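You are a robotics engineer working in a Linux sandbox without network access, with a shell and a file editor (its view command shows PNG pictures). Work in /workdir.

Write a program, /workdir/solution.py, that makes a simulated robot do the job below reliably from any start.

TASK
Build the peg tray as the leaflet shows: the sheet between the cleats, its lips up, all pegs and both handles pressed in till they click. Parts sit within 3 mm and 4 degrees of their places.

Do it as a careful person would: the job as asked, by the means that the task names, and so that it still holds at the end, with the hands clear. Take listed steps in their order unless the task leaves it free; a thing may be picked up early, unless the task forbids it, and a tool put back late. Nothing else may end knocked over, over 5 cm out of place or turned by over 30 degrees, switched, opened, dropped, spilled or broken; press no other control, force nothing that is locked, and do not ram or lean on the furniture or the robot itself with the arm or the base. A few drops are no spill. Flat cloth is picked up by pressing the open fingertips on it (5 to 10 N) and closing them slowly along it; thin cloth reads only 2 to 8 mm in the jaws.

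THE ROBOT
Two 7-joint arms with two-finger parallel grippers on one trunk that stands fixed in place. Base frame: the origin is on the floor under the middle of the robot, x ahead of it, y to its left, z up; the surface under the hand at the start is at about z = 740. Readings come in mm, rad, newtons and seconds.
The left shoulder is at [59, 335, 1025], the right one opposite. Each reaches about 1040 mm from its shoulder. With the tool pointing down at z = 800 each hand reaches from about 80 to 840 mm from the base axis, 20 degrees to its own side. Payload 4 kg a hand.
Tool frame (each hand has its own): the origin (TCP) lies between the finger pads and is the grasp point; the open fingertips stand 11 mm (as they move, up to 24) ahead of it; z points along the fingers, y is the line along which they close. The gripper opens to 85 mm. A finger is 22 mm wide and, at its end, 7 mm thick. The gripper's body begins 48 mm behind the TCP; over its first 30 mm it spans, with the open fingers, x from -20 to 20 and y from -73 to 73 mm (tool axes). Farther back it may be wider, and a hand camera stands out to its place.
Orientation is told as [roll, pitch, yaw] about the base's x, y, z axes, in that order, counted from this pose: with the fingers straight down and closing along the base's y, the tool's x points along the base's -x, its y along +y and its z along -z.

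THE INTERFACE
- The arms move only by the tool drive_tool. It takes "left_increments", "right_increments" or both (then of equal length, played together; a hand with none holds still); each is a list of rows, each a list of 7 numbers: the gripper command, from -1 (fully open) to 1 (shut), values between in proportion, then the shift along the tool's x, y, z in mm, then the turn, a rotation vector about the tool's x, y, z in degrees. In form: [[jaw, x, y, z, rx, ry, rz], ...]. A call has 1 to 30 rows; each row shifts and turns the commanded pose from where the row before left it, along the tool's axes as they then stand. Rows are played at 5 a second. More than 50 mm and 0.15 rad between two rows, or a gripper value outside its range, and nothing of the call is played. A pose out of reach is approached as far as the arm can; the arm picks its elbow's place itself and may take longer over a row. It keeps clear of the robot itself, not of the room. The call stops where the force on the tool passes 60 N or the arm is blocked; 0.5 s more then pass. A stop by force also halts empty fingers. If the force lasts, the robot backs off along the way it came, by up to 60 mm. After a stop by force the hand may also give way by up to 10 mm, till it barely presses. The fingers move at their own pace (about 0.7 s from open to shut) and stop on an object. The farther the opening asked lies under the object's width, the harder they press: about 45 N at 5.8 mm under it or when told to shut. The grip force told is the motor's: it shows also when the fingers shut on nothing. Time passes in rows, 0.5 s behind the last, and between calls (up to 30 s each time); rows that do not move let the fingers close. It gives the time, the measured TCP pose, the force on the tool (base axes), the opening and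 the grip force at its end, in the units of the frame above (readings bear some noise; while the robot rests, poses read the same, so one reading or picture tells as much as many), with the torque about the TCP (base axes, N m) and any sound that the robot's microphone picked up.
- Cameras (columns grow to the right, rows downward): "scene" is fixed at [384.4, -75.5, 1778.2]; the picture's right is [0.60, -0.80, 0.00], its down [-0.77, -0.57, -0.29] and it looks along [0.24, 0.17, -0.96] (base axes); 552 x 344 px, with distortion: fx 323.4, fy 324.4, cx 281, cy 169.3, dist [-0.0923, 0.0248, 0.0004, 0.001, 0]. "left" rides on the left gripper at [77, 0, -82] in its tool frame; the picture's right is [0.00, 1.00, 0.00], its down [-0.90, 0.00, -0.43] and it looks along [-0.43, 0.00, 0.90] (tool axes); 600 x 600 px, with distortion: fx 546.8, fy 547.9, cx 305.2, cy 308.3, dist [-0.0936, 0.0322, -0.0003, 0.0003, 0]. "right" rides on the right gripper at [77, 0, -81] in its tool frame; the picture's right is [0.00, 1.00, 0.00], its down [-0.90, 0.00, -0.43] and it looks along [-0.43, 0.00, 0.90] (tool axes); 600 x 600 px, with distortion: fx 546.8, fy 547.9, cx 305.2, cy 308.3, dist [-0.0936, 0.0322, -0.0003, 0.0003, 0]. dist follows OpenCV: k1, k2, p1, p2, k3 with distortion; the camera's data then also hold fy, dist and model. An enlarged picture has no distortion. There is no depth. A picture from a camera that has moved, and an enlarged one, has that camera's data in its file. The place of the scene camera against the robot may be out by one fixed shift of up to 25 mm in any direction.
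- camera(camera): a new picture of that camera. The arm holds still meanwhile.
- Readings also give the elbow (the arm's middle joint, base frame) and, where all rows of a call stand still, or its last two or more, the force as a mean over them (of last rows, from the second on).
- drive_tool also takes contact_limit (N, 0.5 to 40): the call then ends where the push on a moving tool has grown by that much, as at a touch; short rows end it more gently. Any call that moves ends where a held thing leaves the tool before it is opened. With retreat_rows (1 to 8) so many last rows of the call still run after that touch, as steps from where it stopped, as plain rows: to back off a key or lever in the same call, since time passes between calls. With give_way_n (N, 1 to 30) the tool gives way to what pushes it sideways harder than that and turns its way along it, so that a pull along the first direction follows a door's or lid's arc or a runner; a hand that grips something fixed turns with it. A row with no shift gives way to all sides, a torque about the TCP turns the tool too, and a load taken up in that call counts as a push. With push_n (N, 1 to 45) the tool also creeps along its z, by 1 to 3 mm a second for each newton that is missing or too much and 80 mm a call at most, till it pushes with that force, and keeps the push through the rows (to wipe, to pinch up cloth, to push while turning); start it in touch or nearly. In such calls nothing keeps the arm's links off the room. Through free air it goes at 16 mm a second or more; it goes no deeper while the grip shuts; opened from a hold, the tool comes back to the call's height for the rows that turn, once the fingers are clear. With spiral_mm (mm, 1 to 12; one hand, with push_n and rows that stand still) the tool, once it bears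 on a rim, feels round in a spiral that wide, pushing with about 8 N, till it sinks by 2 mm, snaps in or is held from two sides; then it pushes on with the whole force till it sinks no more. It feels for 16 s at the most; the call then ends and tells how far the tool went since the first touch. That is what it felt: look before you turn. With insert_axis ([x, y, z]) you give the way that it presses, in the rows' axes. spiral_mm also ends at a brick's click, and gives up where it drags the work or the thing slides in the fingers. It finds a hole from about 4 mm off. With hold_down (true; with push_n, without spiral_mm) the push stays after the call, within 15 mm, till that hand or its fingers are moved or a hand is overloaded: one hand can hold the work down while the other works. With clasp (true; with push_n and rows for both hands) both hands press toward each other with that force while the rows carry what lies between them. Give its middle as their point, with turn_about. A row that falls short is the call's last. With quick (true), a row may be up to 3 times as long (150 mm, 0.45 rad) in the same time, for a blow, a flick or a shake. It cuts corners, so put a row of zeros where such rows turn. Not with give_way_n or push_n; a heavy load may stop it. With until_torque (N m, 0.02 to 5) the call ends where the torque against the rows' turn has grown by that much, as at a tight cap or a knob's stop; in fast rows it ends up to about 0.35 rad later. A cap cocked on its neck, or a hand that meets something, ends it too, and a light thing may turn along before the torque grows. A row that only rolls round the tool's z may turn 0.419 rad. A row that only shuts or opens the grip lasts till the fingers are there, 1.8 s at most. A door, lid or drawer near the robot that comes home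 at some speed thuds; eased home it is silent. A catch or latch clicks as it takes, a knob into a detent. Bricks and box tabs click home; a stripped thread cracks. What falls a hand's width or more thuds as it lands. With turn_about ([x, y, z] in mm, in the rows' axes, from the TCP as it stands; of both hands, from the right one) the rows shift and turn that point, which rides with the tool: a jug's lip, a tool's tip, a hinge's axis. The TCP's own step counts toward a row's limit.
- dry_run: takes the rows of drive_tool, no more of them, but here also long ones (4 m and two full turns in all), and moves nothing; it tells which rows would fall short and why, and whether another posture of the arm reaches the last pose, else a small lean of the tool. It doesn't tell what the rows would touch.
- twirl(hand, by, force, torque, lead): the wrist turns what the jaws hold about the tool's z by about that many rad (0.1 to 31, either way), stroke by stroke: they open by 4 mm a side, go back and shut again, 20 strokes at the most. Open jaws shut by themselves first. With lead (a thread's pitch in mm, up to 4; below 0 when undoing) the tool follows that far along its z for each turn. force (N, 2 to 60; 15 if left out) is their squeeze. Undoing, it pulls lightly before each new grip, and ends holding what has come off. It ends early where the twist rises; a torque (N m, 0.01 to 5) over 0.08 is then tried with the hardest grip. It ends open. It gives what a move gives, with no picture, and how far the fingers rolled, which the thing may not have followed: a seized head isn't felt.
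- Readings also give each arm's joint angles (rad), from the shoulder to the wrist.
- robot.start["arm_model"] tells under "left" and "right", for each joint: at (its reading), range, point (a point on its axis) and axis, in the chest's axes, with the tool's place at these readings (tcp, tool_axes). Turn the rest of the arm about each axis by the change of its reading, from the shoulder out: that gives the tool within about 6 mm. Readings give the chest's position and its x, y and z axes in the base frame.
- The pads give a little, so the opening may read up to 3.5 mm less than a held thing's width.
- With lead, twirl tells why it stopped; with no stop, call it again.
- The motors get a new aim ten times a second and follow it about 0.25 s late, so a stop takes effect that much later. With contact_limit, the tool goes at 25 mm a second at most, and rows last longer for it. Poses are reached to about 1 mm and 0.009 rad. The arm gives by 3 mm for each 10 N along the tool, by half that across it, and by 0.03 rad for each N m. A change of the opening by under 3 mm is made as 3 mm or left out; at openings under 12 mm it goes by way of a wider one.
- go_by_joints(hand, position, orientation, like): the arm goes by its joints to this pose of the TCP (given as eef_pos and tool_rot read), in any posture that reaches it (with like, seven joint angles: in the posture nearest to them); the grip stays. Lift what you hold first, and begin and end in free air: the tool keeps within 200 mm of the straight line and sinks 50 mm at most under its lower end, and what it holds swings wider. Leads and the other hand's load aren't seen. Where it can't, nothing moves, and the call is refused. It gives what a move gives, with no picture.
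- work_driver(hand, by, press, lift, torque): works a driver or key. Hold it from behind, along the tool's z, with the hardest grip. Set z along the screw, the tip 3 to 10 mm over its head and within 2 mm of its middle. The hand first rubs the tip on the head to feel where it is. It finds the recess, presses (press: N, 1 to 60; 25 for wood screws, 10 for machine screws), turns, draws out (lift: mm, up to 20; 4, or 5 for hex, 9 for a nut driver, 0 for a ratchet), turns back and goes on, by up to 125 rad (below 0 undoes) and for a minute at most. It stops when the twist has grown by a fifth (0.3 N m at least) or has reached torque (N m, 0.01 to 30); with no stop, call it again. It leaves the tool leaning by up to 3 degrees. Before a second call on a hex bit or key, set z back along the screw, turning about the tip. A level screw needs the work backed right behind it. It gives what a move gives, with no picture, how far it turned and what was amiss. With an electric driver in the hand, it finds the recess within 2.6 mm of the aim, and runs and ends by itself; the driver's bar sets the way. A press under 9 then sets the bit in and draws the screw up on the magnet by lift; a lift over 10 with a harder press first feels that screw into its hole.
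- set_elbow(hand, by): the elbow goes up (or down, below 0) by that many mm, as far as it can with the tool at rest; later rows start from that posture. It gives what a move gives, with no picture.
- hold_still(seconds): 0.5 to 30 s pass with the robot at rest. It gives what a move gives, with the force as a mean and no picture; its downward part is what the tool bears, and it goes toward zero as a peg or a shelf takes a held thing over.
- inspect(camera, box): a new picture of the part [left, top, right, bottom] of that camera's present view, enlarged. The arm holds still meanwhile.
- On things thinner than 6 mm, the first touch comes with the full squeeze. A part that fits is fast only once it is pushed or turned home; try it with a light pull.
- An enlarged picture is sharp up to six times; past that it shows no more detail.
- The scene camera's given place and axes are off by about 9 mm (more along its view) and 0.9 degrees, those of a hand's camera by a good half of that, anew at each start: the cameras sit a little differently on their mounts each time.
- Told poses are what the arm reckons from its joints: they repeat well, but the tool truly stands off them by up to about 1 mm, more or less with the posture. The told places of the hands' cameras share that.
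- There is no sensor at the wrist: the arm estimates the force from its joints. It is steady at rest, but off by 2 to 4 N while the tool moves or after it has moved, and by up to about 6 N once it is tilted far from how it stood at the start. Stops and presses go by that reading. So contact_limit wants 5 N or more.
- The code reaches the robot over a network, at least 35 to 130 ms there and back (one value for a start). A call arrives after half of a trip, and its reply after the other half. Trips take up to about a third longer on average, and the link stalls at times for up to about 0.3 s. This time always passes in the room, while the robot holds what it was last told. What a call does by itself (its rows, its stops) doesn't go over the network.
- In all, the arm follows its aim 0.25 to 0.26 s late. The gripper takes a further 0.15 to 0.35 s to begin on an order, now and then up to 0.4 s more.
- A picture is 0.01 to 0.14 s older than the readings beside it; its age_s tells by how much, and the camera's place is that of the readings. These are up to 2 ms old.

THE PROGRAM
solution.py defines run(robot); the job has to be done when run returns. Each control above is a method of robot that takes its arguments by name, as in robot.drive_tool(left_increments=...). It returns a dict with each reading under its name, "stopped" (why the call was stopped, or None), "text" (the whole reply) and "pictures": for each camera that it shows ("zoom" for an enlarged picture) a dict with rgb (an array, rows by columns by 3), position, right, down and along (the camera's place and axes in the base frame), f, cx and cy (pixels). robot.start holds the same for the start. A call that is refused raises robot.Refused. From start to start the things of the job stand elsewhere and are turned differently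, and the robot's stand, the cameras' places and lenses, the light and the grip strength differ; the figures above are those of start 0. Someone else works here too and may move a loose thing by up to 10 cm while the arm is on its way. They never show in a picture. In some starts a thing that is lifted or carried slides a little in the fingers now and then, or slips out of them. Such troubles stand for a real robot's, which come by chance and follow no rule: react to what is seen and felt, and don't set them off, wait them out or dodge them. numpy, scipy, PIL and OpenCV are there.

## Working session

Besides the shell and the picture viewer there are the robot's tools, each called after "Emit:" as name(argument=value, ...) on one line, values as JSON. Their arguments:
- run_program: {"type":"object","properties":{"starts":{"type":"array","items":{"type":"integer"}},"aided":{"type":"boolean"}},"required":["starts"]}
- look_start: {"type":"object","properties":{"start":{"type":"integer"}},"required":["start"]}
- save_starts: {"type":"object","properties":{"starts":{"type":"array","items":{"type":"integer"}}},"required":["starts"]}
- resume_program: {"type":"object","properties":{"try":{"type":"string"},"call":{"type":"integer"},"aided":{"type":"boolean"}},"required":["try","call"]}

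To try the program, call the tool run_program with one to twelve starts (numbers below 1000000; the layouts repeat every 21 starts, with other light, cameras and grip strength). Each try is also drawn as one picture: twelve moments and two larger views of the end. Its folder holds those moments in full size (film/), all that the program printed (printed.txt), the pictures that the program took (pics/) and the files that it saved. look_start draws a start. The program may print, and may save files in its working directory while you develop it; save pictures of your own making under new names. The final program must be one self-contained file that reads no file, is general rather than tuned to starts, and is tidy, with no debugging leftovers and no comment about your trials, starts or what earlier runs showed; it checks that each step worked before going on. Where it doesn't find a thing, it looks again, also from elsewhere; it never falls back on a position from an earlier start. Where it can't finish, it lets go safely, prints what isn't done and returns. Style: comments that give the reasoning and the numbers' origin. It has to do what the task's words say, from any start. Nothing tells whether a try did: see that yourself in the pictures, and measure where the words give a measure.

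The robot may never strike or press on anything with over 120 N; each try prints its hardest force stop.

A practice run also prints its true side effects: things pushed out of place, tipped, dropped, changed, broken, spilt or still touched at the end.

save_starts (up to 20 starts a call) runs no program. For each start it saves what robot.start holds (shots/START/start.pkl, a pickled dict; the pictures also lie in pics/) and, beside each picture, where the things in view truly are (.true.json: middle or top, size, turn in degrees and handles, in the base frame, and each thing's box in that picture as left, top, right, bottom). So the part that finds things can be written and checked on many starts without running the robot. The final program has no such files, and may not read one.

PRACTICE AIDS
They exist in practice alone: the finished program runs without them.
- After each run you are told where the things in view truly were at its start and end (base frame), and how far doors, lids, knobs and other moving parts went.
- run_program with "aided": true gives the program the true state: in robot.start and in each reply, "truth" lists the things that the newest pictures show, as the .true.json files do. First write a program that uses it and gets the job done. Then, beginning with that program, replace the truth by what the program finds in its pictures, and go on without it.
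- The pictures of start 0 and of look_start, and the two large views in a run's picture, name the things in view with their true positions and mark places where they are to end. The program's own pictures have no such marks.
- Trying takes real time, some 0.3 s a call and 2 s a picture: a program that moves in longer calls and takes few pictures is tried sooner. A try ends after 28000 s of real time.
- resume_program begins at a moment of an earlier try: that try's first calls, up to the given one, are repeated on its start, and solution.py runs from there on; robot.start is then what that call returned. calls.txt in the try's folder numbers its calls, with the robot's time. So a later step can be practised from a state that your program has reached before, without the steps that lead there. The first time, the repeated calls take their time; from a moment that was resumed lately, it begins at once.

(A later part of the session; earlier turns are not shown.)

```bash
cd /workdir; cat src/4_arm.py
```

```text
# ---------------------------------------------------------------- arms

def attitude(yaw, lean):
    """Tool axes: pointing down, turned by yaw, then tipped by the level rotation vector lean."""
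    return turn([lean[0], lean[1], 0]) @ turn(yaw * UP) @ POINTING_DOWN


def yaw_and_lean(axes):
    about = np.cross(-UP, axes[:, 2])
    lean = unit(about) * np.arctan2(np.linalg.norm(about), -axes[2, 2])
    return yaw_of(axes @ POINTING_DOWN), lean[:2]


def leaning(heading, angle):
    """The lean that points the fingers that way."""
    return angle * np.array([np.sin(heading), -np.cos(heading)])


def backed(tool, by):
    """The tool, drawn back along its fingers."""
    return nudged(tool, -by * np.eye(6)[2])


class Arm:
    """One arm with its hand and camera. Rows are relative, so it keeps track of its aim."""

    def __init__(self, cell, name):
        self.cell, self.robot, self.name = cell, cell.robot, name
        self.shoulder = SHOULDER[name]
        self.side = 1 if name == "left" else -1
        self.aim, self.aim_checks = self.tool, 9
        self.jaw = 1 - 2 * min(self.opening, 85) / 85
        self.mount = inverse(self.tool) @ told_frame(self.robot.start["pictures"][name])
        self.mount_error = np.zeros(6)
        self.lens = View(self.robot.start["pictures"][name])
        self.holding = False

    def reading(self, key):
        return self.cell.reply[f"{self.name}_{key}"]

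    @property
    def tool(self):
        axes = Rotation.from_euler("xyz", self.reading("tool_rot")).as_matrix() @ POINTING_DOWN
        return pose(self.reading("eef_pos"), axes)

    @property
    def opening(self):
        return self.reading("opening")

    @property
    def force(self):
        return np.array(self.reading("contact_force"), float)

    def look(self, point=None, span=None):
        """The camera's whole view, or the part of it that is span mm wide about a point, enlarged."""
        if point is None:
            reply = self.robot.camera(camera=self.name)
        else:
            self.lens.frame = nudged(self.tool @ self.mount, self.mount_error)
            last = self.lens.size - 1
            half = min(span / 2 * self.lens.scale(point), last.min() / 2)
            middle = np.clip(self.lens.pixel(point), half, last - half)
            reply = self.robot.inspect(camera=self.name, box=[int(v) for v in (*(middle - half), *(middle + half))])
        self.cell.listen(reply)
        return View(reply["pictures"][self.name if point is None else "zoom"], self.mount_error,
                    [(arm.tool, arm.opening) for arm in self.cell.arms])

    def bearing(self, point):
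        return heading_of(point - self.shoulder)

    @staticmethod
    def wrist(tool):
        return tool[..., :3, 3] - WRIST_BACK * tool[..., :3, 2]

    def stretch(self, tool):
        return np.linalg.norm(self.wrist(tool) - self.shoulder, axis=-1)

    def twist(self, tool):
        """The hand's turn from the middle of the last joint's range, where the camera is on
        the side away from the shoulder. The joint ends at 175 degrees either way, and the
        elbow's place adds up to some 20."""
        return wrap(yaw_of(tool[..., :3, :3] @ POINTING_DOWN) - self.bearing(self.wrist(tool)) + np.pi)

    def strain(self, tools, most_lean=62 * DEG):
        """How awkward these poses are, with room to lift from them; infinite out of reach.
        Mainly it is the lean, and more so where the jaws lean or the camera is on the low side."""
        tools = shifted(tools, 30 * UP)
        stretch, twist = self.stretch(tools), abs(self.twist(tools))
        lean = np.arccos(np.clip(-tools[..., 2, 2], -1, 1))
        # The wrist bends by 117 degrees at most, from the forearm as it lies with the elbow up.
        line, bearing = self.wrist(tools) - self.shoulder, self.bearing(self.wrist(tools))
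        pitch = np.arcsin(line[..., 2] / stretch) - np.arccos(np.clip(
            (FOREARM ** 2 + stretch ** 2 - UPPER_ARM ** 2) / (2 * FOREARM * stretch), -1, 1))
        forearm = np.stack([np.cos(pitch) * np.cos(bearing), np.cos(pitch) * np.sin(bearing), np.sin(pitch)], -1)
        bend = np.arccos(np.clip((forearm * tools[..., :3, 2]).sum(-1), -1, 1))
        cost = (lean + lean ** 2 / 2 + 0.4 * abs(tools[..., 2, 1]) + 0.5 * np.maximum(-tools[..., 2, 0], 0)
                + 0.1 * twist + 0.004 * np.maximum(stretch - 685, 0) + 0.5 * np.maximum(0.4 - bend, 0))
        return np.where((ARM_FOLD < stretch) & (stretch < ARM_REACH) & (twist < 150 * DEG)
                        & (lean < most_lean) & (bend < 108 * DEG), cost, np.inf)

    def reaches(self, *tools):
        return np.isfinite(self.strain(np.array(tools))).all()

    def outward(self, point, lean, twist=0.0, aside=0.0):
        """Tool axes with the fingers leaning toward that point: away from the shoulder, or from farther out."""
        bearing = self.bearing(point) - self.side * aside
        return attitude(bearing + np.pi + twist, leaning(bearing, lean))

    def viewpoint(self, point, distance, lean=CAMERA_LEAN, twist=0.0, aside=0.0):
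        """A tool pose with that point in the picture's middle, leaning otherwise where it has to."""
        for more in sorted(steps(-39, 39, 3), key=abs):
            axes = self.outward(point, lean + more, twist, aside)
            eye = point - distance * (axes @ self.mount[:3, 2])
            tool = pose(eye - axes @ self.mount[:3, 3], axes)
            if ARM_FOLD + 10 < self.stretch(tool) < ARM_REACH - 15:
                break
        return tool

    def leg(self, start, goal, twist, grip):
        """The way between two poses as a function of 0 to 1. The hand turns the way round that
        keeps the last joint (now at twist) in its range, and draws in where it would overreach.
        With a grip, the held part goes straight and stays level."""
        held = pose(axes=POINTING_DOWN) if grip is None else grip
        a, b = start @ held, goal @ held
        (yaw, lean), (end_yaw, end_lean) = (yaw_and_lean(f[:3, :3] @ POINTING_DOWN) for f in (a, b))
        needed = self.bearing(self.wrist(goal)) - self.bearing(self.wrist(start)) + self.twist(goal) - twist
        by = wrap(end_yaw - yaw)
        if abs(by) > 10 * DEG:
            by = needed + wrap(by - needed)
        limit = max(ARM_REACH, self.stretch(start), self.stretch(goal)) + 3

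        def at(s):
            axes = attitude(yaw + s * by, lean + s * (end_lean - lean)) @ POINTING_DOWN
            tool = pose(a[:3, 3] + s * (b - a)[:3, 3], axes) @ inverse(held)
            inward = unit((self.shoulder - self.wrist(tool)) * [1, 1, 0])
            return shifted(tool, max(self.stretch(tool) - limit, 0) * inward)
        return at

    def path(self, goals, step, grip=None):
        """Poses a row apart from the aim through the goals, eased at each leg's ends."""
        joint = -self.side * self.reading("joint angles")[6]
        start, poses = self.aim, []
        twist = joint + wrap(self.twist(start) - joint)
        for goal in goals:
            at, shares = self.leg(start, goal, twist, grip), np.linspace(0, 1, 21)
            gaps = np.array([gap(at(a), at(b)) for a, b in zip(shares, shares[1:])])
            # A row takes 50 mm and 0.15 rad at most; slow moves turn slowly too.
            rows = np.r_[0, np.cumsum((gaps / [step, min(0.135, 0.004 * step)]).max(1) + 1e-9)]
            count = int(np.ceil(rows[-1] + 1.0))
            pace = np.minimum(1, 0.5 * np.minimum(np.arange(count) + 1, count - np.arange(count)))
            poses += [at(s) for s in np.interp(np.cumsum(pace) / pace.sum() * rows[-1], rows, shares)]
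            start, twist = goal, self.twist(goal)
        return poses

    def rows(self, poses):
        rows = []
        for a, b in zip([self.aim] + poses, poses):
            move = inverse(a) @ b
            spin = Rotation.from_matrix(move[:3, :3]).as_rotvec(degrees=True)
            rows.append([float(v) for v in (self.jaw, *move[:3, 3], *spin)])
        return rows

    def could(self, *goals):
        """Whether its joints would take it through these poses."""
        poses = self.path(goals, 45)
        try:
            rows = self.rows(poses[::-1][::1 + len(poses) // 30][::-1])
            return "short" not in self.robot.dry_run(**{f"{self.name}_increments": rows})["text"]
        except self.robot.Refused:
            return False

    def drive(self, poses, **options):
        """Plays the poses, 30 to a call; False where the arm was stopped on the way."""
        for first in range(0, len(poses), 30):
            some = poses[first:first + 30]
            reply = self.cell.note(self.robot.drive_tool(**{f"{self.name}_increments": self.rows(some)}, **options))
            short = "out of reach" in reply["text"]
            if reply["stopped"] or short or "push_n" in options:
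                self.aim, self.aim_checks = self.tool, 1
                if short:
                    show(self, "SHORT")
                    raise Setback(f"the {self.name} arm can't reach there")
                return not reply["stopped"]
            self.aim = some[-1]
        return True

    def go(self, *goals, step=45.0, grip=None):
        self.play(self.path(goals, step, grip))

    def play(self, poses):
        """Moves through free air and comes to rest."""
        if not self.drive(poses + poses[-1:]):
            show(self, "STOPPED")
            raise Setback(f"the {self.name} arm was stopped: {self.cell.reply['stopped']}")
        # After a stop the aim is known only from one reading. The arm comes to rest about
        # 0.5 mm to any side of its aim, so the mean of the next readings tells it better.
        if gap(self.aim, self.tool)[0] > 3:
            self.aim, self.aim_checks = self.tool, 1
        elif self.aim_checks < 6:
            self.aim_checks += 1
            off = inverse(self.aim) @ self.tool
            self.aim = nudged(self.aim, np.r_[off[:3, 3], Rotation.from_matrix(off[:3, :3]).as_rotvec()]
                              / self.aim_checks)

    def settle(self, goal, step=12.0, grip=None):
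        """Goes to the goal, then leads the aim by what the arm has stopped short."""
        self.go(goal, step=step, grip=grip)
        for _ in range(3):
            # A peg has 0.4 mm of play in its hole, and a bevel of 1.5.
            distance, angle = gap(self.tool, goal)
            if distance < 0.45 and angle < 0.2 * DEG:
                break
            self.drive([goal @ inverse(self.tool) @ self.aim] * 2)

    def feel(self, goal, limit=8.0, step=3.0):
        """Moves slowly toward the goal; True where it touched something first.
        The force reads up to 4 N off while the arm moves, so no limit is under 6."""
        return not self.drive(self.path([goal], step), contact_limit=limit)

    def set_jaws(self, opening):
        self.jaw = 1 - 2 * opening / 85
        self.holding = False
        self.drive([self.aim])

    def grasp(self, least, most):
        """Shuts the jaws on a thing whose width lies between these."""
        self.set_jaws(0)
        if not least < self.opening < most:
            raise Setback(f"the jaws shut to {self.opening:.1f} mm instead of {least:.1f} to {most:.1f}")
        self.holding = True

    def release(self, clearance=JAW_ROOM):
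        self.set_jaws(min(self.opening + 2 * clearance, 85))

    def relax(self):
        """Takes the aim back to where the tool is, which ends a push."""
        self.drive(self.path([self.tool], 5))

    def above(self, tool, z):
        """That pose, raised to z at least, and drawn in where it would then overreach."""
        tool = shifted(tool, max(z - tool[2, 3], 0) * UP)
        inward = unit((self.shoulder - self.wrist(tool)) * [1, 1, 0])
        return shifted(tool, max(self.stretch(tool) - ARM_REACH - 8, 0) * inward)

    def rise(self, z=CLEAR_Z):
        if self.aim[2, 3] < z - 1:
            self.go(self.above(self.aim, z), step=25)

    def travel(self, goal, opening=None):
        """Goes to the goal over all that is on the table; the jaws change up there."""
        self.rise()
        if opening is not None and abs(self.opening - opening) > 3:
            self.set_jaws(opening)
        self.go(*([self.above(goal, CLEAR_Z)] if goal[2, 3] < CLEAR_Z - 1 else []), goal)

    def swing(self, goal):
        """Goes there by the joints, which ends in an easy posture whatever it began in; False if it can't."""
        self.rise()
        angles = Rotation.from_matrix(goal[:3, :3] @ POINTING_DOWN).as_euler("xyz")
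        try:
            reply = self.robot.go_by_joints(hand=self.name, position=goal[:3, 3].tolist(),
                                            orientation=angles.tolist(), like=AT_EASE)
        except self.robot.Refused as why:
            dbg("REFUSED", str(why)[:200])
            return False
        self.cell.note(reply)
        self.aim, self.aim_checks = self.tool, 1
        return gap(self.tool, goal)[0] < 10

    def park(self):
        """Out to its own side, clear of the other arm and of the work, and into an easy posture."""
        bearing = self.side * 30 * DEG
        point = np.r_[self.shoulder[:2] + 560 * np.array([np.cos(bearing), np.sin(bearing)]), TABLE_Z + 270]
        goal = pose(point, self.outward(point, 10 * DEG))
        twisted = abs(np.subtract(self.reading("joint angles"), AT_EASE)).max() > np.pi / 2
        if (twisted or gap(self.aim, goal)[0] > 10) and not self.swing(goal):
            self.travel(goal)

    def has_room(self, tools):
        """Which of these poses keep the open hand 40 mm from the things on the table and from the
        other hand. Each hand is some 50 mm thick about its axis and its camera."""
        hand = np.r_[np.linspace(FINGERTIP * UP, -WRIST_BACK * UP, 6), self.mount[None, :3, 3]]
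        other = apply(self.cell.other(self).tool, hand)
        apart = np.linalg.norm(apply(tools, hand)[:, :, None] - other, axis=-1).min((1, 2))
        return (apart > 140) & (tools[:, 2, 3] > CLEAR_Z) & self.cell.terrain.clears(shifted(tools, -40 * UP), 76)

    def views_of(self, point, span, elevation, marks=None):
        """Yields enlarged views of a point, each from another side. The other hand should hide
        few of the marks. The fingers fill the picture's foot, so the point may be set high in it."""
        other = self.cell.other(self)
        looking_ahead = pose(axes=[[0, 0, 1], [-1, 0, 0], [0, -1, 0]])
        eyes = chained(pose(point), turned(2, self.bearing(point) + steps(-100, 100, 10)), turned(1, elevation),
                       pose(grid((-310, -380, -450), [0])))
        aims = chained(turned(1, steps(0, 11, 11)), looking_ahead, turned(2, steps(-150, 180, 30)))
        tools = chained(eyes, aims) @ inverse(self.mount)
        headings = np.repeat(yaw_of(eyes), len(aims))
        costs = np.linalg.norm(eyes[:, :3, 3] - point, axis=1) / 500
        if marks is not None:
            costs += [4 * hidden(eye, marks, other.tool, other.opening).mean() for eye in eyes[:, :3, 3]]
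        costs = np.repeat(costs, len(aims)) + self.strain(tools, 80 * DEG)
        costs[~self.has_room(tools)] = np.inf
        # Views that are 35 degrees apart tell depth well enough, and beyond 70 little is gained.
        aside = np.full(len(tools), 70 * DEG)
        self.rise()
        self.set_jaws(85)
        for _ in range(10):
            best = np.argmin(np.where(aside > 35 * DEG, costs - 1.5 * aside, np.inf))
            if aside[best] < 35 * DEG or np.isinf(costs[best]):
                break
            if self.swing(tools[best]):
                aside = np.minimum(aside, abs(wrap(headings - headings[best])))
                dbg("   view", self.name, "heading %.0f" % (headings[best] / DEG), self.tool, self.reading("joint angles"), self.cell.reply["time_s"])
                yield self.look(point, span)
            costs[np.linalg.norm(self.wrist(tools) - self.wrist(tools[best]), axis=-1) < 70] = np.inf
        # Where the joints find no way to another side, the hand edges round the point from its last view.
        for by in np.array([35, -35, 20, -20]) * DEG if aside.min() == 0 else ():
            way = chained(pose(point), turned(2, by * np.array([0.5, 1])), pose(-point) @ self.aim)
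            if self.has_room(way).all() and self.could(*way):
                self.go(*way)
                dbg("   ORBIT", self.name, by / DEG, self.tool)
                yield self.look(point, span)
                return
```

```bash
cd /workdir; awk '{print substr($0,1,170)}' runs/053_start105/calls.txt | sed -n '290,400p'
```

```text
290 514.2 s drive_tool
291 514.3 s inspect
292 515.8 s drive_tool
293 516.8 s drive_tool
294 517.8 s drive_tool
295 518.8 s drive_tool
296 519.9 s drive_tool
297 521.1 s drive_tool
298 522.3 s drive_tool
299 523.5 s drive_tool
300 524.7 s drive_tool
301 525.9 s drive_tool
302 527.1 s drive_tool
303 528.2 s drive_tool
304 529.5 s drive_tool
305 530.6 s drive_tool
306 532.2 s drive_tool
307 533.6 s drive_tool
308 536.2 s go_by_joints
309 537.2 s dry_run
310 538.6 s drive_tool
311 541.6 s drive_tool
312 541.7 s camera
313 545.5 s drive_tool
314 545.6 s inspect
315 548.5 s drive_tool
316 551.0 s drive_tool
317 552.4 s drive_tool
318 553.4 s drive_tool
319 554.4 s drive_tool
320 555.4 s drive_tool
321 557.6 s drive_tool
322 558.6 s drive_tool
323 559.8 s drive_tool
324 561.4 s drive_tool
325 568.1 s drive_tool
326 569.1 s drive_tool
327 570.3 s drive_tool
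328 571.2 s drive_tool
329 579.8 s go_by_joints
330 579.9 s inspect
331 580.9 s dry_run
332 581.1 s dry_run
333 587.7 s drive_tool
334 593.6 s drive_tool
335 595.2 s drive_tool
336 601.7 s drive_tool
337 608.3 s drive_tool
338 610.5 s drive_tool
339 611.7 s drive_tool
340 613.3 s drive_tool
341 617.7 s go_by_joints
342 628.3 s go_by_joints
343 636.9 s hold_still
344 640.2 s drive_tool
345 640.3 s camera
346 642.7 s drive_tool
347 642.8 s camera
348 645.3 s go_by_joints
349 646.9 s drive_tool
350 648.6 s drive_tool
351 648.7 s camera
352 651.9 s drive_tool
353 652.0 s camera
354 653.8 s drive_tool
355 653.8 s camera
356 671.7 s drive_tool
357 671.8 s inspect
358 672.7 s drive_tool
359 677.4 s go_by_joints
360 677.5 s inspect
361 687.9 s go_by_joints
362 688.0 s inspect
363 708.8 s go_by_joints
364 720.0 s hold_still
365 723.4 s drive_tool
366 723.5 s camera
367 725.9 s drive_tool
368 725.9 s camera
369 728.2 s go_by_joints
370 730.0 s drive_tool
371 730.1 s camera
372 733.0 s drive_tool
373 733.1 s camera
374 735.0 s drive_tool
375 735.0 s camera
376 749.6 s drive_tool
377 749.7 s inspect
378 750.8 s drive_tool
379 755.5 s go_by_joints
380 755.6 s inspect
381 766.0 s go_by_joints
382 766.1 s inspect
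383 785.9 s go_by_joints
384 796.9 s hold_still
385 800.3 s drive_tool
386 800.4 s camera
387 802.7 s drive_tool
388 802.8 s camera
389 805.7 s go_by_joints
390 807.5 s drive_tool
391 807.5 s camera
392 810.5 s drive_tool
393 810.6 s camera
394 812.5 s drive_tool
395 812.5 s camera
396 827.0 s drive_tool
397 827.1 s inspect
398 828.1 s drive_tool
399 832.8 s go_by_joints
400 832.9 s inspect
```

```bash
cd /workdir; cat src/5_cell.py src/9_run.py; cat dev/mk.sh; ls runs/053_start105/film runs/053_start105/pics | head -100
```

```text
# ---------------------------------------------------------------- the job

def nearest_turn(frame, like):
    """The frame, or the same turned by half a turn, whichever is more like the other."""
    return frame if frame[:3, 0] @ like[:3, 0] >= 0 else frame @ upright(0, 0, 0, np.pi)


class Cell:
    """The robot, and what is known of the things on its table."""

    def __init__(self, robot):
        self.robot, self.reply = robot, robot.start
        self.arms = self.left, self.right = Arm(self, "left"), Arm(self, "right")
        self.board = self.sheet_place = self.stands_place = None
        self.latched = False
        self.terrain = Terrain()
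        self.stock = {PEG: [], HANDLE: []}      # poses of the parts that are still in their stands
        self.mounted = []                       # kinds and places on the board of those that have clicked

    def note(self, reply):
        """Keeps the readings. The thinnest thing held is the 2 mm sheet, so jaws under 1 mm are empty."""
        self.reply = reply
        self.listen(reply)
        for arm in self.arms:
            if arm.holding and arm.opening < 1:
                arm.holding = False
                raise Setback("it slipped out of the jaws")
        return reply

    def listen(self, reply):
        """A push fit snaps as it goes home, and pops as it comes out again."""
        heard = " ".join(line for line in reply["text"].splitlines() if "heard" in line)
        self.latched = (self.latched or "snap" in heard) and "pop" not in heard

    def other(self, arm):
        return self.right if arm is self.left else self.left

    def places(self, arm, first=None):
        """Where to look for a thing: where it is expected, then all over the arm's part of the table."""
        around = grid((690, 600, 820), arm.side * np.array([180, 500, -100, 700]), TABLE_Z)
        if first is None:
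            return list(around)
        return [first] + sorted(around, key=lambda p: np.linalg.norm(p - first))

    def find_plate(self, arm, plate, z, expected):
        """Seeks the board or the sheet; gives its pose and a view of it from straight above."""
        self.other(arm).park()
        for point in self.places(arm, expected):
            for _ in range(3):
                # From 440 mm the picture spans 480, which holds the board however it is turned.
                arm.travel(arm.viewpoint(point, 440), opening=85)
                view = arm.look()
                found = plate.search(view, z)
                if found is None:
                    break
                if np.linalg.norm(found[:2, 3] - point[:2]) < 40:
                    measured = plate.measure(view, found, 7, *((LOOSE, 4) if plate is SHEET else ()))[0]
                    # Once it is built, no hole of the board is left to be seen.
                    if measured is not None or plate is BOARD:
                        return (found if measured is None else measured), view
                    break
                point = found[:3, 3]
        raise Setback("the board isn't to be seen" if plate is BOARD else "the sheet isn't to be seen")

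    def keep_board(self, frame):
        """The board keeps the sense that it was first given, so its holes keep their numbers."""
        self.board = frame if self.board is None else nearest_turn(frame, self.board)
        return self.board

    def find_board(self, arm):
        frame, view = self.find_plate(arm, BOARD, BOARD_Z, None if self.board is None else self.board[:3, 3])
        # The sheet may lie a little askew, so only the handles' holes tell the board's place for sure.
        ends = BOARD_ENDS.measure(view, frame, 5)[0]
        self.keep_board(frame if ends is None else ends)
        return view

    def parts(self):
        """Kinds and poses of all parts that are where they belong."""
        return ([(kind, frame) for kind, frames in self.stock.items() for frame in frames]
                + [(kind, self.board @ place) for kind, place in self.mounted])

    def survey(self, arm, point):
        """A view from straight above, which also brings the terrain up to date."""
        self.other(arm).park()
        arm.travel(arm.viewpoint(np.r_[point[:2], TABLE_Z], 420), opening=85)
        view = arm.look()
        self.terrain.learn(view)
        self.terrain.draw(self.board, self.parts())
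        return view

    def park(self):
        for arm in self.arms:
            arm.park()

    def steady(self):
        """After a setback the aims are taken anew from the readings."""
        for arm in self.arms:
            arm.aim, arm.aim_checks = arm.tool, 1

    def let_go(self):
        """Sets down what is still held, opens the jaws and takes both hands clear."""
        self.steady()
        for arm in self.arms:
            if arm.holding:
                arm.feel(shifted(arm.aim, (TABLE_Z - arm.aim[2, 3]) * UP), 6)
            if arm.jaw == 1:
                arm.release()
                arm.go(backed(arm.aim, 40), step=15)
            arm.rise()
        self.park()

    def calibrate(self, arm):
        """Finds how the hand camera really sits (some 5 mm and half a degree off) from
        views of the bare board's holes with the hand turned and leaned in different ways."""
        self.park()
        view = self.find_board(arm)
        views, start = [view], self.board
        for distance, lean, twist in ((360, 20, -80), (340, 42, 0), (360, 20, 80), (230, 25, 0)):
            arm.travel(arm.viewpoint(start[:3, 3], distance, lean * DEG, twist * DEG))
            views.append(arm.look())
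        sightings = []
        for view in views:
            # The mount's error, 15 mm at worst, is in this view and in the one that start is from.
            rough = BOARD.measure(view, start, 28, LOOSE, 3)[0]
            sightings.append({} if rough is None else BOARD.measure(view, rough, 4, LOOSE, 3)[1])
        if sum(map(bool, sightings)) < 4:
            raise Setback("too few of the board's holes were seen")
        # Spreads from the task: the mount's error, and that of each told pose; holes are found to 0.2 px.
        mount, told = np.repeat([4.0, 0.4 * DEG], 3), np.repeat([0.5, 0.08 * DEG], 3)

        def misses(x):
            board, out = nudged(start, x[6:12] * FLAT), []
            for view, seen, slip in zip(views, sightings, x[12:].reshape(-1, 6)):
                view.frame = nudged(view.told, x[:6] * mount + slip * told)
                out += [(view.pixel(apply(board, BOARD.holes[i])) - px) / 0.2 for i, px in seen.items()]
            return np.r_[np.concatenate(out), x]

        fit = least_squares(misses, np.zeros(12 + 6 * len(views)), method="lm")
        if abs(fit.x[12:]).max() > 4.5:     # times its spread
            raise Setback("the views of the board don't agree")
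        arm.mount_error = fit.x[:6] * mount
        self.keep_board(nudged(start, fit.x[6:12] * FLAT))
        dbg("calibrated", arm.name, arm.mount_error[:3], arm.mount_error[3:] / DEG, "slip", abs(fit.x[12:]).max(), "rms", fit.fun[:-len(fit.x)].std() * 0.2, [len(s) for s in sightings], self.board)




# ---------------------------------------------------------------- the whole job

def persist(cell, name, tries, step, *arguments):
    """Does a step, and begins it again after a setback or while it gives False; False where it can't be done."""
    while tries > 0:
        try:
            if step(*arguments) is not False:
                return True
            tries -= 1
        except Exception as why:    # a refused call or a fit that breaks down is a setback too
            tries -= getattr(why, "tries", 1)
            print(f"{name}: {why}")
            dbg("SETBACK", name, why, cell.robot.n, "" if isinstance(why, Setback) else "CRASH " + __import__("traceback").format_exc()); cell.robot.camera(camera="scene")
            for _ in range(3):
                with contextlib.suppress(Setback, cell.robot.Refused):
                    cell.let_go()
                    break
    return False


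def prepare(cell):
    """Calibrates both cameras on the bare board, and lays the sheet."""
    if not all(persist(cell, f"{arm.name} camera", 3, cell.calibrate, arm) for arm in (cell.right, cell.left)):
        return False
    dbg("state", __import__("pickle").dump((cell.board, cell.left.mount, cell.right.mount, cell.left.mount_error, cell.right.mount_error), open("state.pkl", "wb")))
    return persist(cell, "sheet", 10, lay_sheet, cell)


def mount(cell, kind, places):
    """Mounts the parts of one kind. One that has strayed and can't be had is tried again
    after the others, for they may have been in the way."""
    def clicks(errand):
        cell.latched = False
        dbg("PART", len(cell.mounted) + 1, cell.robot.n, cell.reply["time_s"])
        persist(cell, kind.name, 14, errand.advance)
        if cell.latched:
            cell.mounted.append((kind, errand.place))
        return cell.latched

    errands = (Errand(cell, kind, place) for place in places)
    for _ in range(2):
        errands = [errand for errand in errands if not clicks(errand)]


def run(robot):
    """Nothing is mounted unless the sheet is laid, for the pegs go through it."""
    robot = Spy(robot)
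    cell = Cell(robot)
    laid = prepare(cell)
    if laid and persist(cell, "parts", 2, take_stock, cell):
        mount(cell, PEG, [pose(hole + SHEET_THICK * UP) for hole in PEG_HOLES])
        # The handles come from the right; with the farther place filled first, neither passes over the other.
        far = np.sign((cell.board[:3, 3] - SHOULDER["right"]) @ cell.board[:3, 0]) or 1
        mount(cell, HANDLE, [upright(end * HANDLE_HOLES[-1, 0], 0, 0, np.pi / 2) for end in (far, -far)])
    for arm in cell.arms:
        persist(cell, f"{arm.name} arm", 2, arm.park)
    missing = {kind: kind.count - sum(other is kind for other, _ in cell.mounted) for kind in (PEG, HANDLE)}
    undone = ["the sheet"] * (not laid) + [f"{n} of {kind.count} {kind.name}s" for kind, n in missing.items() if n]
    print("Not done: " + ", ".join(undone) if undone else "The tray is built.")
    dbg("DONE", not undone, cell.reply["time_s"], TIMES, __import__("time").process_time())
#!/bin/bash
# usage: mk.sh [experiment.py]
cd /workdir; cat src/[1-9]*.py dev/dbg.py $1 > solution.py; export OMP_NUM_THREADS=1; python3 -c "import solution"; python3 -m pyflakes solution.py 2>/dev/null | grep -i undefined
runs/053_start105/film:
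00_0s.png
01_44s.png
02_93s.png
03_131s.png
04_207s.png
05_284s.png
06_352s.png
07_494s.png
08_677s.png
09_862s.png
10_1026s.png
11_1187s.png

runs/053_start105/pics:
000_left.json
000_left.png
000_right.json
000_right.png
000_scene.json
000_scene.png
006_right.json
006_right.png
009_right.json
009_right.png
011_right.json
011_right.png
014_right.json
014_right.png
017_right.json
017_right.png
019_right.json
019_right.png
022_right.json
022_right.png
024_right.json
024_right.png
028_left.json
028_left.png
031_left.json
031_left.png
033_left.json
033_left.png
036_left.json
036_left.png
038_left.json
038_left.png
041_left.json
041_left.png
043_left.json
043_left.png
047_left.json
047_left.png
073_right.json
073_right.png
088_right.json
088_right.png
090_right.json
090_right.png
099_left.json
099_left.png
102_left.json
102_left.png
105_right.json
105_right.png
110_left.json
110_left.png
112_zoom.json
112_zoom.png
127_zoom.json
127_zoom.png
151_left.json
151_left.png
153_zoom.json
153_zoom.png
168_zoom.json
168_zoom.png
171_zoom.json
171_zoom.png
174_zoom.json
174_zoom.png
198_left.json
198_left.png
200_zoom.json
200_zoom.png
214_zoom.json
214_zoom.png
238_left.json
238_left.png
240_zoom.json
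240_zoom.png
254_zoom.json
254_zoom.png
274_left.json
274_left.png
276_zoom.json
276_zoom.png
291_zoom.json
291_zoom.png
314_left.json
```

```bash
cd /workdir; cat src/3_solid.py
```

```text
def lathe(profile, at=(0, 0, 0)):
    """Points of a round, convex piece with this (radius, height) profile."""
    return np.concatenate([circle(48) * r + z * UP for r, z in profile]) + at


def rod(a, b):
    """Points of a piece of the handle's wire from a to b, with round ends."""
    ball = lathe([(BAR_R * np.cos(t), BAR_R * np.sin(t)) for t in np.linspace(-90, 90, 13) * DEG])
    return np.r_[ball + a, ball + b]


class Solid:
    """A peg or a handle: convex pieces whose outline is laid on the edges in pictures."""

    def __init__(self, body, pins, middle):
        self.body, self.pins, self.middle = body, pins, middle * UP
        self.points = np.concatenate(body + pins)[::3]

    def pivot(self, frame, axes=np.eye(3)):
        return pose(apply(frame, self.middle), axes)

    def outline(self, view, frame, sunk=False):
        """Points (own axes) where the line of sight grazes it, and the outline's normals there.
        The pins of a sunk part are in their holes."""
        hulls = []
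        for piece in self.body + ([] if sunk else self.pins):
            px = view.pixel(apply(frame, piece))
            order = cv2.convexHull(px.astype(np.float32), returnPoints=False)[:, 0]
            sides = np.roll(px[order], -1, 0) - px[order]
            hulls.append((piece[order], px[order], sides, unit(sides[:, ::-1] * [1, -1])))
        spacing = max(1.5 * view.scale(frame[:3, 3]), 2.0)
        points, normals = [], []
        for own, (corners, px, sides, outward) in enumerate(hulls):
            run = np.r_[0, np.cumsum(np.linalg.norm(sides, axis=1))]
            at = np.arange(0, run[-1], spacing)
            k = np.searchsorted(run, at, "right") - 1
            part = ((at - run[k]) / np.maximum(run[k + 1] - run[k], 1e-9))[:, None]
            here = px[k] + part * sides[k]
            free = np.ones(len(at), bool)
            for other, (_, px2, _, outward2) in enumerate(hulls):
                if other != own:
                    free &= (here @ outward2.T - (px2 * outward2).sum(1)).max(1) > -0.1
            points.append((corners[k] + part * (np.roll(corners, -1, 0)[k] - corners[k]))[free])
            normals.append(outward[k][free])
        return np.concatenate(points), np.concatenate(normals)

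    def match(self, view, judge, frame, tries, sunk):
        """How well the outline that it has at frame lies on edges at each of these like poses."""
        points, normals = self.outline(view, frame, sunk)
        some = slice(None, None, 1 + len(points) // 70)
        return judge(view.pixel(apply(tries, points[some])), normals[some])

    def search(self, views, frames, axes, spread, sunk=False):
        """The best fit and its mark, from rough poses that may be off by spread (along and about
        these axes, through its middle). Random tries close in; the worse half drops out each round."""
        chance = np.random.default_rng(0)
        runs = [(0, frame, frame, np.zeros(6)) for frame in frames] * max(1, 8 // len(frames))
        for shrink, slack in ((1, 2.5), (0.6, 2.0), (0.35, 1.5), (0.2, 1.0), (0.1, 0.7)):
            judges = [view.judge(apply(frames[0], self.middle), slack) for view in views]
            for k, (_, now, rough, x) in enumerate(runs):
                xs = np.vstack([x, x + shrink * chance.normal(size=(400, 6))])
                tries = swung(rough, self.pivot(rough, axes), xs * spread)
                scores = np.mean([self.match(*pair, now, tries, sunk) for pair in zip(views, judges)], 0)
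                scores -= 0.003 * (xs ** 2).sum(1)      # of two like matches, the nearer one wins
                runs[k] = scores.max(), tries[scores.argmax()], rough, xs[scores.argmax()]
            runs = sorted(runs, key=lambda run: -run[0])[:max(4, len(runs) // 2)]
        return max((self.fit(views, run[1], axes, spread, 0, sunk) for run in runs[:4]), key=lambda fit: fit[1])

    def fit(self, views, frame, axes, spread, reach=0.0, sunk=False):
        """The pose near frame that fits the outline, and a mark from 0 to 1 for the fit. It finds
        edges that are about 1 mm off, and reach mm more. Each view may also shift a little, as its
        camera's place is unsure; less than the 0.5 mm that it is, for a view's errors hang together."""
        pivot, x = self.pivot(frame, axes), np.zeros(6 + 2 * len(views))
        scales = [view.scale(frame[:3, 3]) for view in views]

        def placed(x):
            return swung(frame, pivot, x[:6] * spread)

        def pixels(x, k, points):
            return views[k].pixel(apply(placed(x), points)) + 0.1 * scales[k] * x[6 + 2 * k:8 + 2 * k]

        def misses(x):
            return np.concatenate([((pixels(x, k, points) - edge) * normals).sum(1)
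                                   for k, points, normals, edge in matches])

        for first, window in ((True, 1.0), (False, 0.7), (False, 0.5)):
            matches, count = [], 0
            for k, (view, scale) in enumerate(zip(views, scales)):
                points, normals = self.outline(view, placed(x), sunk)
                seen = view.shows(apply(placed(x), points))
                if seen.sum() < 8:
                    continue
                points, normals = points[seen], normals[seen]
                near = pixels(x, k, points)
                if first and reach:
                    some = slice(None, None, 1 + len(points) // 80)
                    near += view.best_shift(near[some], normals[some], reach * scale)
                edge, found = view.edges(near, normals, 1.5 + window * scale)
                # An edge is found to about 0.4 px, and the model is right to about 0.1 mm.
                matches.append((k, points[found], normals[found] / (0.4 + 0.1 * scale), edge[found]))
                count += len(points)
            if not matches:
                return frame, 0.0
            # Least squares, weighted anew each time so that stray edges count little.
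            weight = np.ones(len(misses(x)))
            for _ in range(4):
                x = least_squares(lambda x: np.r_[misses(x) * weight, x], x, method="lm").x
                weight = 1 / np.sqrt(1 + (misses(x) / (1.2 if first else 0.7)) ** 2)
        found = placed(x)
        # Half of the mark is for the colours along the outline, half for the share of it that lies on edges.
        likeness = [self.match(view, view.judge(apply(found, self.middle), 1.5), found, found[None], sunk)
                    for view in views]
        return found, (np.mean(likeness) + (abs(misses(x)) < 1.4).sum() / count) / 2


def holds_on(axes, angles, across, deep):
    """Tool poses that pinch a round piece across the y of these poses, with the fingers at these
    angles to their z and the piece so far across the pads and so deep in them; and their costs.
    A pad's corner reaches where its middle would put the fingertips on the ground, but holds less well."""
    touch = grid(across, deep)[:, [0, 2, 1]]
    tools = chained(axes, turned(1, angles), pose(axes=POINTING_DOWN), pose(touch * [-1, 0, 1] - FINGERTIP * UP))
    costs = 1.5 / touch[:, 2] + 1 / (11 - abs(touch[:, 0]))
    return tools, np.tile(costs, len(tools) // len(touch))


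class Kind(Solid):
    """A sort of part, with the ways in which it can be held and can lie. Each sort gives:
    span: the width of an enlarged picture of it;  seen_at: its usual height over the ground;
    holes: those that it goes into;  twins: the turns that leave it looking the same;
    rests: the ways in which it is laid down;  attitudes: those from which a fit is begun;
    astray, slide: the spreads of its pose where it is seen from afar, and in the jaws (y);
    candidates: what finds its like in a picture."""

    def __init__(self, *shape):
        super().__init__(*shape)
        self.holds, self.costs, self.widths = np.zeros((0, 4, 4)), np.zeros(0), np.zeros(0)
        self.true = np.zeros(0, bool)

    def add_holds(self, tools, costs, width, true=True):
        """Only in a true hold does the part keep the pose that it was taken in."""
        self.holds, self.costs = np.r_[self.holds, tools], np.r_[self.costs, costs]
        self.widths, self.true = np.r_[self.widths, [width] * len(costs)], np.r_[self.true, [true] * len(costs)]

    def lying_on(self, frames, z):
        return shifted(frames, (z - apply(frames, self.points)[..., 2].min(-1, keepdims=True)) * UP)


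class Peg(Kind):
    name, count, pin_long, top, stand_z = "peg", 6, STEM_LONG, HEAD_TOP, PEG_STAND_Z
    span, seen_at = 120, 12
    holes = Plate([[0, 0, 0]], [SHEET_HOLE_R])
    twins = turned(2, steps(0, 350, 10))
    # It comes to rest on rim and stem, on the head's side, or on the dome.
    rests = chained(turned(2, steps(0, 315, 45)), turned(1, np.array([58, 90, 127]) * DEG))
    attitudes = np.concatenate([chained(turned(2, steps(0, 359, 360 / count)[:count]), turned(1, tilt * DEG))
                                for tilt, count in ((0, 1), (30, 5), (58, 9), (90, 10), (127, 8), (158, 4), (180, 1))])
    astray, slide = np.array([4, 4, 7, 0.2, 0.2, 0.2]), np.array([3.5, 1.2, 4, 0.015, 0.12, 0])
    candidates = staticmethod(spots)

    def __init__(self):
        dome = [(HEAD_R * np.cos(t), HEAD_SIDE + (HEAD_TOP - HEAD_SIDE) * np.sin(t)) for t in steps(0, 90, 10)]
        stem = [(STEM_R, 0), (STEM_R, 1.5 - STEM_LONG), (STEM_R - 1.5, -STEM_LONG)]
        super().__init__([lathe([(HEAD_R, 0)] + dome)], [lathe(stem)], 8)
        self.add_holds(*holds_on(pose(6.5 * UP), steps(-180, 175, 5), (-5, 0, 5), (3, 4, 5.7, 9)), 2 * HEAD_R)
        # Against a wall the jaws can't straddle the head. Pinched aslant or end to end, it can be carried off.
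        for slant in np.r_[steps(-90, -15, 15), steps(15, 90, 15)]:
            reach = self.points @ turned(0, slant)[:3, 1]
            ends = [self.points[side * reach > (side * reach).max() - 0.7].mean(0) for side in (-1, 1)]
            pinch = pose(np.mean(ends, 0)) @ turned(0, slant)
            tools, costs = holds_on(pinch, steps(-180, 165, 15), (-5, 0, 5), (3.5, 9))
            self.add_holds(tools, costs + 1, round(np.ptp(reach)), False)


class Handle(Kind):
    name, count, pin_long, top, stand_z = "handle", 2, PIN_LONG, BAR_Z + BAR_R, HANDLE_STAND_Z
    span, seen_at = 190, 15
    holes = Plate(grid((-LEG_X, LEG_X), [0]), [HANDLE_HOLE_R] * 2)
    twins = turned(2, np.array([0, np.pi]))
    rests = chained(turned(2, steps(0, 330, 30)), turned(0, 92 * DEG))
    attitudes = chained(turned(1, steps(-14, 14, 14)), turned(0, steps(0, 340, 20)))
    astray, slide = np.array([7, 3, 12, 0.15, 0.12, 0.04]), np.array([4, 3, 4, 0.15, 0.08, 0.04])
    candidates = staticmethod(bars)

    def __init__(self):
        bend = [np.array([LEG_X - BEND_R + BEND_R * np.sin(t), 0, BAR_Z - BEND_R + BEND_R * np.cos(t)])
                for t in steps(0, 90, 22.5)] + [np.array([LEG_X, 0, BAR_R])]
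        line = [p * [-1, 1, 1] for p in bend[::-1]] + bend
        feet = grid((-LEG_X, LEG_X), [0])
        pin = [(PIN_R, 0), (PIN_R, 1 - PIN_LONG), (PIN_R - 1, -PIN_LONG)]
        super().__init__([rod(a, b) for a, b in zip(line, line[1:])]
                         + [lathe([(COLLAR_R, 0), (COLLAR_R, 3)], at) for at in feet],
                         [lathe(pin, at) for at in feet], BAR_Z)
        angles = np.r_[steps(-144, -36, 6), steps(36, 144, 6)]
        bar = chained(pose(BAR_Z * UP), turned(1, np.pi / 2), turned(2, steps(0, 354, 6)))
        self.add_holds(*holds_on(bar, angles, (-5, 0, 5), (3.2, 13)), 2 * BAR_R)
        # Lying flat, it can be stood up only by a leg. The rest of it has to keep off the open hand.
        leg = chained(pose([LEG_X, 0, 22]), turned(2, steps(0, 354, 6)))
        tools, costs = holds_on(leg, angles, (-6.5, 0, 6.5), (1.8, 3.2, 8))
        wire = np.concatenate([np.linspace(a, b, 1 + int(np.linalg.norm(a - b) / 3)) for a, b in zip(line, line[1:])]
                              + [at + 4 * circle(6) for at in feet])
        wire, free = apply(inverse(tools), wire), True
        for low, high in hand_boxes(2 * (BAR_R + JAW_ROOM)):
            free &= np.linalg.norm(wire - np.clip(wire, low, high), axis=-1).min(1) > BAR_R + 1.5
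        self.add_holds(tools[free], costs[free] + 1, 2 * BAR_R)


PEG, HANDLE = Peg(), Handle()


# ---------------------------------------------------------------- the table

def box_points(low, high, spacing, faces=1):
    """Points on a box's faces, or only on its edges, where two faces meet."""
    ticks = [np.linspace(a, b, 2 + int((b - a) / spacing)) for a, b in zip(low, high)]
    points = np.array(list(itertools.product(*ticks)))
    return points[((points == low) | (points == high)).sum(1) >= faces]


class Terrain:
    """What stands on the table, as heights over its plan."""
    STEP, CORNER, CELLS = 2.0, np.array([380, -600]), np.array([385, 800])     # a little more than the table

    def __init__(self):
        self.seen, self.bare = np.zeros((2, *self.CELLS[::-1]), bool)
        self.plan = np.stack(np.meshgrid(*map(np.arange, self.CELLS)), -1) * self.STEP + self.CORNER
        self.stands = np.zeros(self.seen.shape)     # about each stand, the height of its top
        self.height = self.barred = None

    def cells(self, points):
        """Rows and columns."""
        index = np.clip((points[..., :2] - self.CORNER) / self.STEP + 0.5, 0, self.CELLS - 1).astype(int)
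        return index[..., 1], index[..., 0]

    def under(self, points, margin=0.0):
        """The cells under a convex thing, and within a margin of it."""
        mask = np.zeros(self.seen.shape, np.uint8)
        around = np.stack(self.cells(points[:, None] + margin * circle(8))[::-1], -1)
        cv2.fillConvexPoly(mask, cv2.convexHull(around.reshape(-1, 2).astype(np.int32)), 1)
        return mask > 0

    def depth_in(self, cells):
        """How many mm each of these cells lies from their border."""
        return self.STEP * cv2.distanceTransform(cells.astype(np.uint8), cv2.DIST_L2, 5)

    def learn(self, view):
        """Where any view shows the table's green, nothing big stands."""
        points, colours, seen = view.from_above(TABLE_Z, self.STEP)
        self.seen[self.cells(points[seen])] = True
        self.bare[self.cells(points[seen & is_green(colours)])] = True

    def draw(self, board, parts):
        """Sets up the heights for the board with its sheet, and these (kind, pose) of parts."""
        def slab(half, z, y=0.0):
            return apply(board, grid((-half[0], half[0]), (y - half[1], y + half[1]), z))

        taken, tray = self.seen & ~self.bare, self.under(slab(BOARD_HALF, 0), 12)
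        stands = binary_closing(taken & (self.stands > 0) & ~tray, np.ones((5, 5)))
        blocks = binary_dilation(binary_opening(stands, np.ones((13, 13))))     # a lug is 16 mm wide
        self.height = np.where(stands, np.where(blocks, self.stands, LUG_Z), TABLE_Z)
        # The board, the cleats' ring, the sheet in it and its lips.
        for points in ([slab(BOARD_HALF, 0), slab(SHEET_HALF + 8, 4), slab(SHEET_HALF, SHEET_THICK)]
                       + [slab((SHEET_HALF[0], 1), 20, y) for y in (-LIP_Y, LIP_Y)]):
            self.height[self.under(points)] = points[0, 2]
        for kind, frame in parts:
            for points in (apply(frame, piece) for piece in kind.body):
                self.height = np.maximum(self.height, self.under(points) * points[:, 2].max())
        # Anything else that is wider than a part is the floor beyond the edge or, farther
        # back, the leaflet, whose face rises by 3 in 1 to 270 mm.
        self.barred = binary_opening(taken & ~tray & (self.stands == 0), np.ones((21, 21)))
        inside = self.depth_in(self.barred | ~self.seen)
        behind = self.barred & (self.plan[..., 0] > board[0, 3])
        self.height = np.maximum(self.height, behind * (TABLE_Z + np.minimum(3 * inside, 270)))

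    def ground(self, points):
        """The height of the face that a part would lie on there; lips, cleats and parts are too narrow."""
        return np.minimum(minimum_filter(self.height, 7), PEG_STAND_Z)[self.cells(points)]

    def clears(self, tools, width):
        """Where the hand can come along its fingers to these poses and shut on that width."""
        shut, wide = hand_boxes(width), hand_boxes(width + 2 * JAW_ROOM)
        left = np.arange(len(tools))
        for k, (low, high) in enumerate(zip(np.minimum(shut, wide)[:, 0], np.maximum(shut, wide)[:, 1])):
            # Fingers are tested along their edges; the big boxes more coarsely, with a wider berth.
            spacing, berth, faces = (4.5, 3, 2) if k < 4 else (16, 11, 1)
            height = maximum_filter(self.height, berth) + 1.1
            points = box_points(low, high, spacing, faces)
            for some in (points[points[:, 2] == high[2]], points, points[points[:, 2] == high[2]] - 40 * UP):
                placed = apply(tools[left], some)
                left = left[(placed[..., 2] > height[self.cells(placed)]).all(1)]
        return np.isin(np.arange(len(tools)), left)

    def lifts(self, tools, points):
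        """How far each of these poses has to be raised for the points (tool axes) to pass 7 mm
        over all that lies within 12 mm of them."""
        placed = apply(tools, points)
        return (maximum_filter(self.height, 13)[self.cells(placed)] + 7 - placed[..., 2]).max(1).clip(0)

    def free_spot(self, near):
        """A point with 100 mm of bare table all round it, or as much as can be had near that one."""
        room = self.depth_in(self.bare & (self.height == TABLE_Z))
        score = np.minimum(room, 100) - 0.15 * np.linalg.norm(self.plan - near, axis=-1)
        return np.r_[self.plan.reshape(-1, 2)[score.argmax()], TABLE_Z]
```

```bash
cd /workdir; ls runs/053_start105/pics | sed -n '100,140p'; dev/mk.sh; cat dev/dbg.py | head -120
```

```text
401_right.png
405_left.json
405_left.png
407_left.json
407_left.png
409_left.json
409_left.png
411_zoom.json
411_zoom.png
415_zoom.json
415_zoom.png
417_zoom.json
417_zoom.png
422_right.json
422_right.png
424_right.json
424_right.png
427_left.json
427_left.png
429_left.json
429_left.png
431_left.json
431_left.png
433_zoom.json
433_zoom.png
436_zoom.json
436_zoom.png
439_zoom.json
439_zoom.png
443_right.json
443_right.png
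445_right.json
445_right.png
449_left.json
449_left.png
451_left.json
451_left.png
453_left.json
453_left.png
455_zoom.json
455_zoom.png
np.set_printoptions(precision=2,suppress=True,linewidth=200)
def dbg(*a):
    def f(x):
        if isinstance(x,np.ndarray) and x.shape==(4,4):
            down=x[2,2]<0 and abs(np.linalg.norm(x[:3,3]))>0
            return '<%s y%.1f t%.1f>'%(np.round(x[:3,3],1),yaw_of(x[:3,:3]@POINTING_DOWN if down else x)/DEG,min(tilt_of(x),np.pi-tilt_of(x))/DEG)
        if isinstance(x,float): return '%.2f'%x
        return str(x)
    print(*map(f,a),file=open('log.txt','a'))
def show(arm,t=''):
    r=arm.cell.reply
    dbg('  ',t,arm.name[0],r['time_s'],arm.tool,'aim-err',arm.tool[:3,3]-arm.aim[:3,3],'F',arm.reading('contact_force'),'o',arm.opening,[l[:400] for l in r['text'].split('\n') if not l.startswith(('left_','right_','chest','time_s')) and 'joints allow' not in l] or '')
def nearest_truth(cell,kind,frame):
    c=apply(frame,[0,0,3.5 if kind is PEG else 19]); T=[t for t in cell.robot.last_truth if kind.name in t['name']]
    if not T: return None,c
    return min(T,key=lambda t:np.linalg.norm(np.array(t['centre'])-c)),c
def keep(tag,**d):
    import pickle
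    keep.n=getattr(keep,'n',0)+1
    d['views']=[dict(rgb=v.rgb.astype(np.uint8),frame=v.frame,focal=v.focal,centre=v.centre,lens=v.lens,hands=v.hands) for v in d['views']]
    pickle.dump(d,open('%s%02d.pkl'%(tag,keep.n),'wb')); return keep.n
def stray_truth(cell,kind,frame,views):
    t,c=nearest_truth(cell,kind,frame); n=keep('stray',kind=kind.name,frame=frame,views=views,truth=t)
    if t: d=np.array(t['centre'])-c; dbg('   #%d true-found'%n,d,'tilt',t['tilt'],'WRONG' if np.linalg.norm(d)>2.5 or abs(t['tilt']-tilt_of(frame)/DEG)>6 else '')
def watch_truth(arm,kind,found,seat,views):
    cell=arm.cell; t,c=nearest_truth(cell,kind,found); n=keep('watch',kind=kind.name,frame=found,seat=seat,tool=arm.tool,views=views,truth=t)
    if t: d=np.array(t['centre'])-c; dbg('   #%d true-found'%n,d,'tilt',t['tilt'],tilt_of(found)/DEG,'WRONG' if np.linalg.norm(d)>3.2 or abs(t['tilt']-tilt_of(found)/DEG)>2.5 else '')
def held_truth(arm,grip): pass
def own_truth(arm,kind,held,found,view):
    t,c=nearest_truth(arm.cell,kind,held); n=keep('own',kind=kind.name,frame=found,held=held,tool=arm.tool,views=[view],truth=t)
    if t: dbg('   #%d true-believed'%n,np.array(t['centre'])-c,'tilt',t['tilt'])

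class Spy:
    def __init__(s,r): s.__dict__.update(r=r,n=0,last_truth=[],known={})
    def __setattr__(s,k,v): setattr(s.r,k,v)
    def __getattr__(s,k):
        f=getattr(s.r,k)
        if not callable(f) or isinstance(f,type): return f
        def g(**a):
            import time; t0=time.time(); s.__dict__['n']+=1
            try: r=f(**a)
            finally: e=TIMES.setdefault(k,[0,0]); e[0]+=1; e[1]=round(e[1]+time.time()-t0,1)
            if r.get('time_s',0)>CAP: dbg('DONE CAP'); raise SystemExit
            for l in r['text'].split('\n'):
                if ('heard' in l and l!='heard: snap') or l.startswith('stopped') and 'contact_limit' not in a: dbg('      NOTE [%d %s %s]'%(s.n,k,r.get('time_s')),l[:300])
            if k in('camera','inspect'):
                s.__dict__['last_truth']=r.get('truth',[])
                for t in s.last_truth:
                    if 'peg' in t['name'] or 'handle' in t['name']: continue
                    o=s.known.get(t['name']); c=np.array(t['centre']); s.known[t['name']]=c
                    if o is not None and np.linalg.norm(c-o)>6 and ('sheet' not in t['name'] or c[2]<752): dbg('      MOVED [%d]'%s.n,t['name'],o,c,t['yaw'])
            return r
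        return g
LOG=[]
TIMES={}
CAP=2200

def tilt_of(frame): return np.arccos(np.clip(frame[2, 2], -1, 1))
```

View /workdir/runs/053_start105/pics/330_zoom.png

```text
The path /workdir/runs/053_start105/pics/330_zoom.png does not exist. Please provide a valid path.
```

View /workdir/runs/053_start105/pics/357_zoom.png

```text
The path /workdir/runs/053_start105/pics/357_zoom.png does not exist. Please provide a valid path.
```

```bash
cd /workdir; ls runs/053_start105/pics | grep png | tr '\n' ' '
```

```text
000_left.png 000_right.png 000_scene.png 006_right.png 009_right.png 011_right.png 014_right.png 017_right.png 019_right.png 022_right.png 024_right.png 028_left.png 031_left.png 033_left.png 036_left.png 038_left.png 041_left.png 043_left.png 047_left.png 073_right.png 088_right.png 090_right.png 099_left.png 102_left.png 105_right.png 110_left.png 112_zoom.png 127_zoom.png 151_left.png 153_zoom.png 168_zoom.png 171_zoom.png 174_zoom.png 198_left.png 200_zoom.png 214_zoom.png 238_left.png 240_zoom.png 254_zoom.png 274_left.png 276_zoom.png 291_zoom.png 314_left.png 316_zoom.png 331_zoom.png 353_left.png 355_zoom.png 373_zoom.png 398_right.png 401_right.png 405_left.png 407_left.png 409_left.png 411_zoom.png 415_zoom.png 417_zoom.png 422_right.png 424_right.png 427_left.png 429_left.png 431_left.png 433_zoom.png 436_zoom.png 439_zoom.png 443_right.png 445_right.png 449_left.png 451_left.png 453_left.png 455_zoom.png 458_zoom.png 460_zoom.png 465_right.png 467_zoom.png 482_zoom.png 489_zoom.png 512_right.png 515_right.png 518_left.png 520_left.png 522_left.png 524_zoom.png 527_zoom.png 529_zoom.png 534_right.png 536_right.png 539_left.png 541_left.png 543_left.png 545_zoom.png 548_zoom.png 551_zoom.png 555_right.png 557_right.png 560_left.png 562_left.png 564_left.png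 567_zoom.png 570_zoom.png 572_zoom.png 
```

Emit:
run_program(starts=[105], aided=true)

```text
start 105: the program ran to its end; ended at 707 s after 405 calls; force stops 0; side effects: none; picture: runs/054_start105/film.png
truly, at the start (base frame, mm): tray board middle [682.0, 187.0, 750.0], turned -110.0 degrees; facing sheet middle [685.0, 534.0, 749.0], turned 174.0 degrees; locating peg middle [555.0, -52.0, 761.0], turned -90.0 degrees; locating peg middle [555.0, -100.0, 761.0], turned -90.0 degrees; locating peg middle [555.0, -148.0, 761.0], turned -90.0 degrees; locating peg middle [605.0, -52.0, 761.0], turned -90.0 degrees; locating peg middle [605.0, -100.0, 761.0], turned -90.0 degrees; locating peg middle [605.0, -148.0, 761.0], turned -90.0 degrees; carrying handle middle [740.0, -65.0, 775.0], turned -90.0 degrees; carrying handle middle [740.0, -135.0, 775.0], turned -90.0 degrees
truly, at the end (base frame, mm): tray board middle [682.0, 186.0, 750.0], turned -110.0 degrees; facing sheet middle [682.0, 186.0, 765.0], turned -110.0 degrees; locating peg middle [601.0, 110.0, 761.0], turned -69.0 degrees; locating peg middle [636.0, 203.0, 761.0], turned -61.0 degrees; locating peg middle [671.0, 297.0, 761.0], turned -48.0 degrees; locating peg middle [692.0, 75.0, 762.0], turned -70.0 degrees; locating peg middle [728.0, 169.0, 761.0], turned -60.0 degrees; locating peg middle [763.0, 263.0, 761.0], turned -57.0 degrees; carrying handle middle [737.0, 333.0, 775.0], turned -110.0 degrees; carrying handle middle [627.0, 39.0, 775.0], turned -110.0 degrees
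The tray is built.
```

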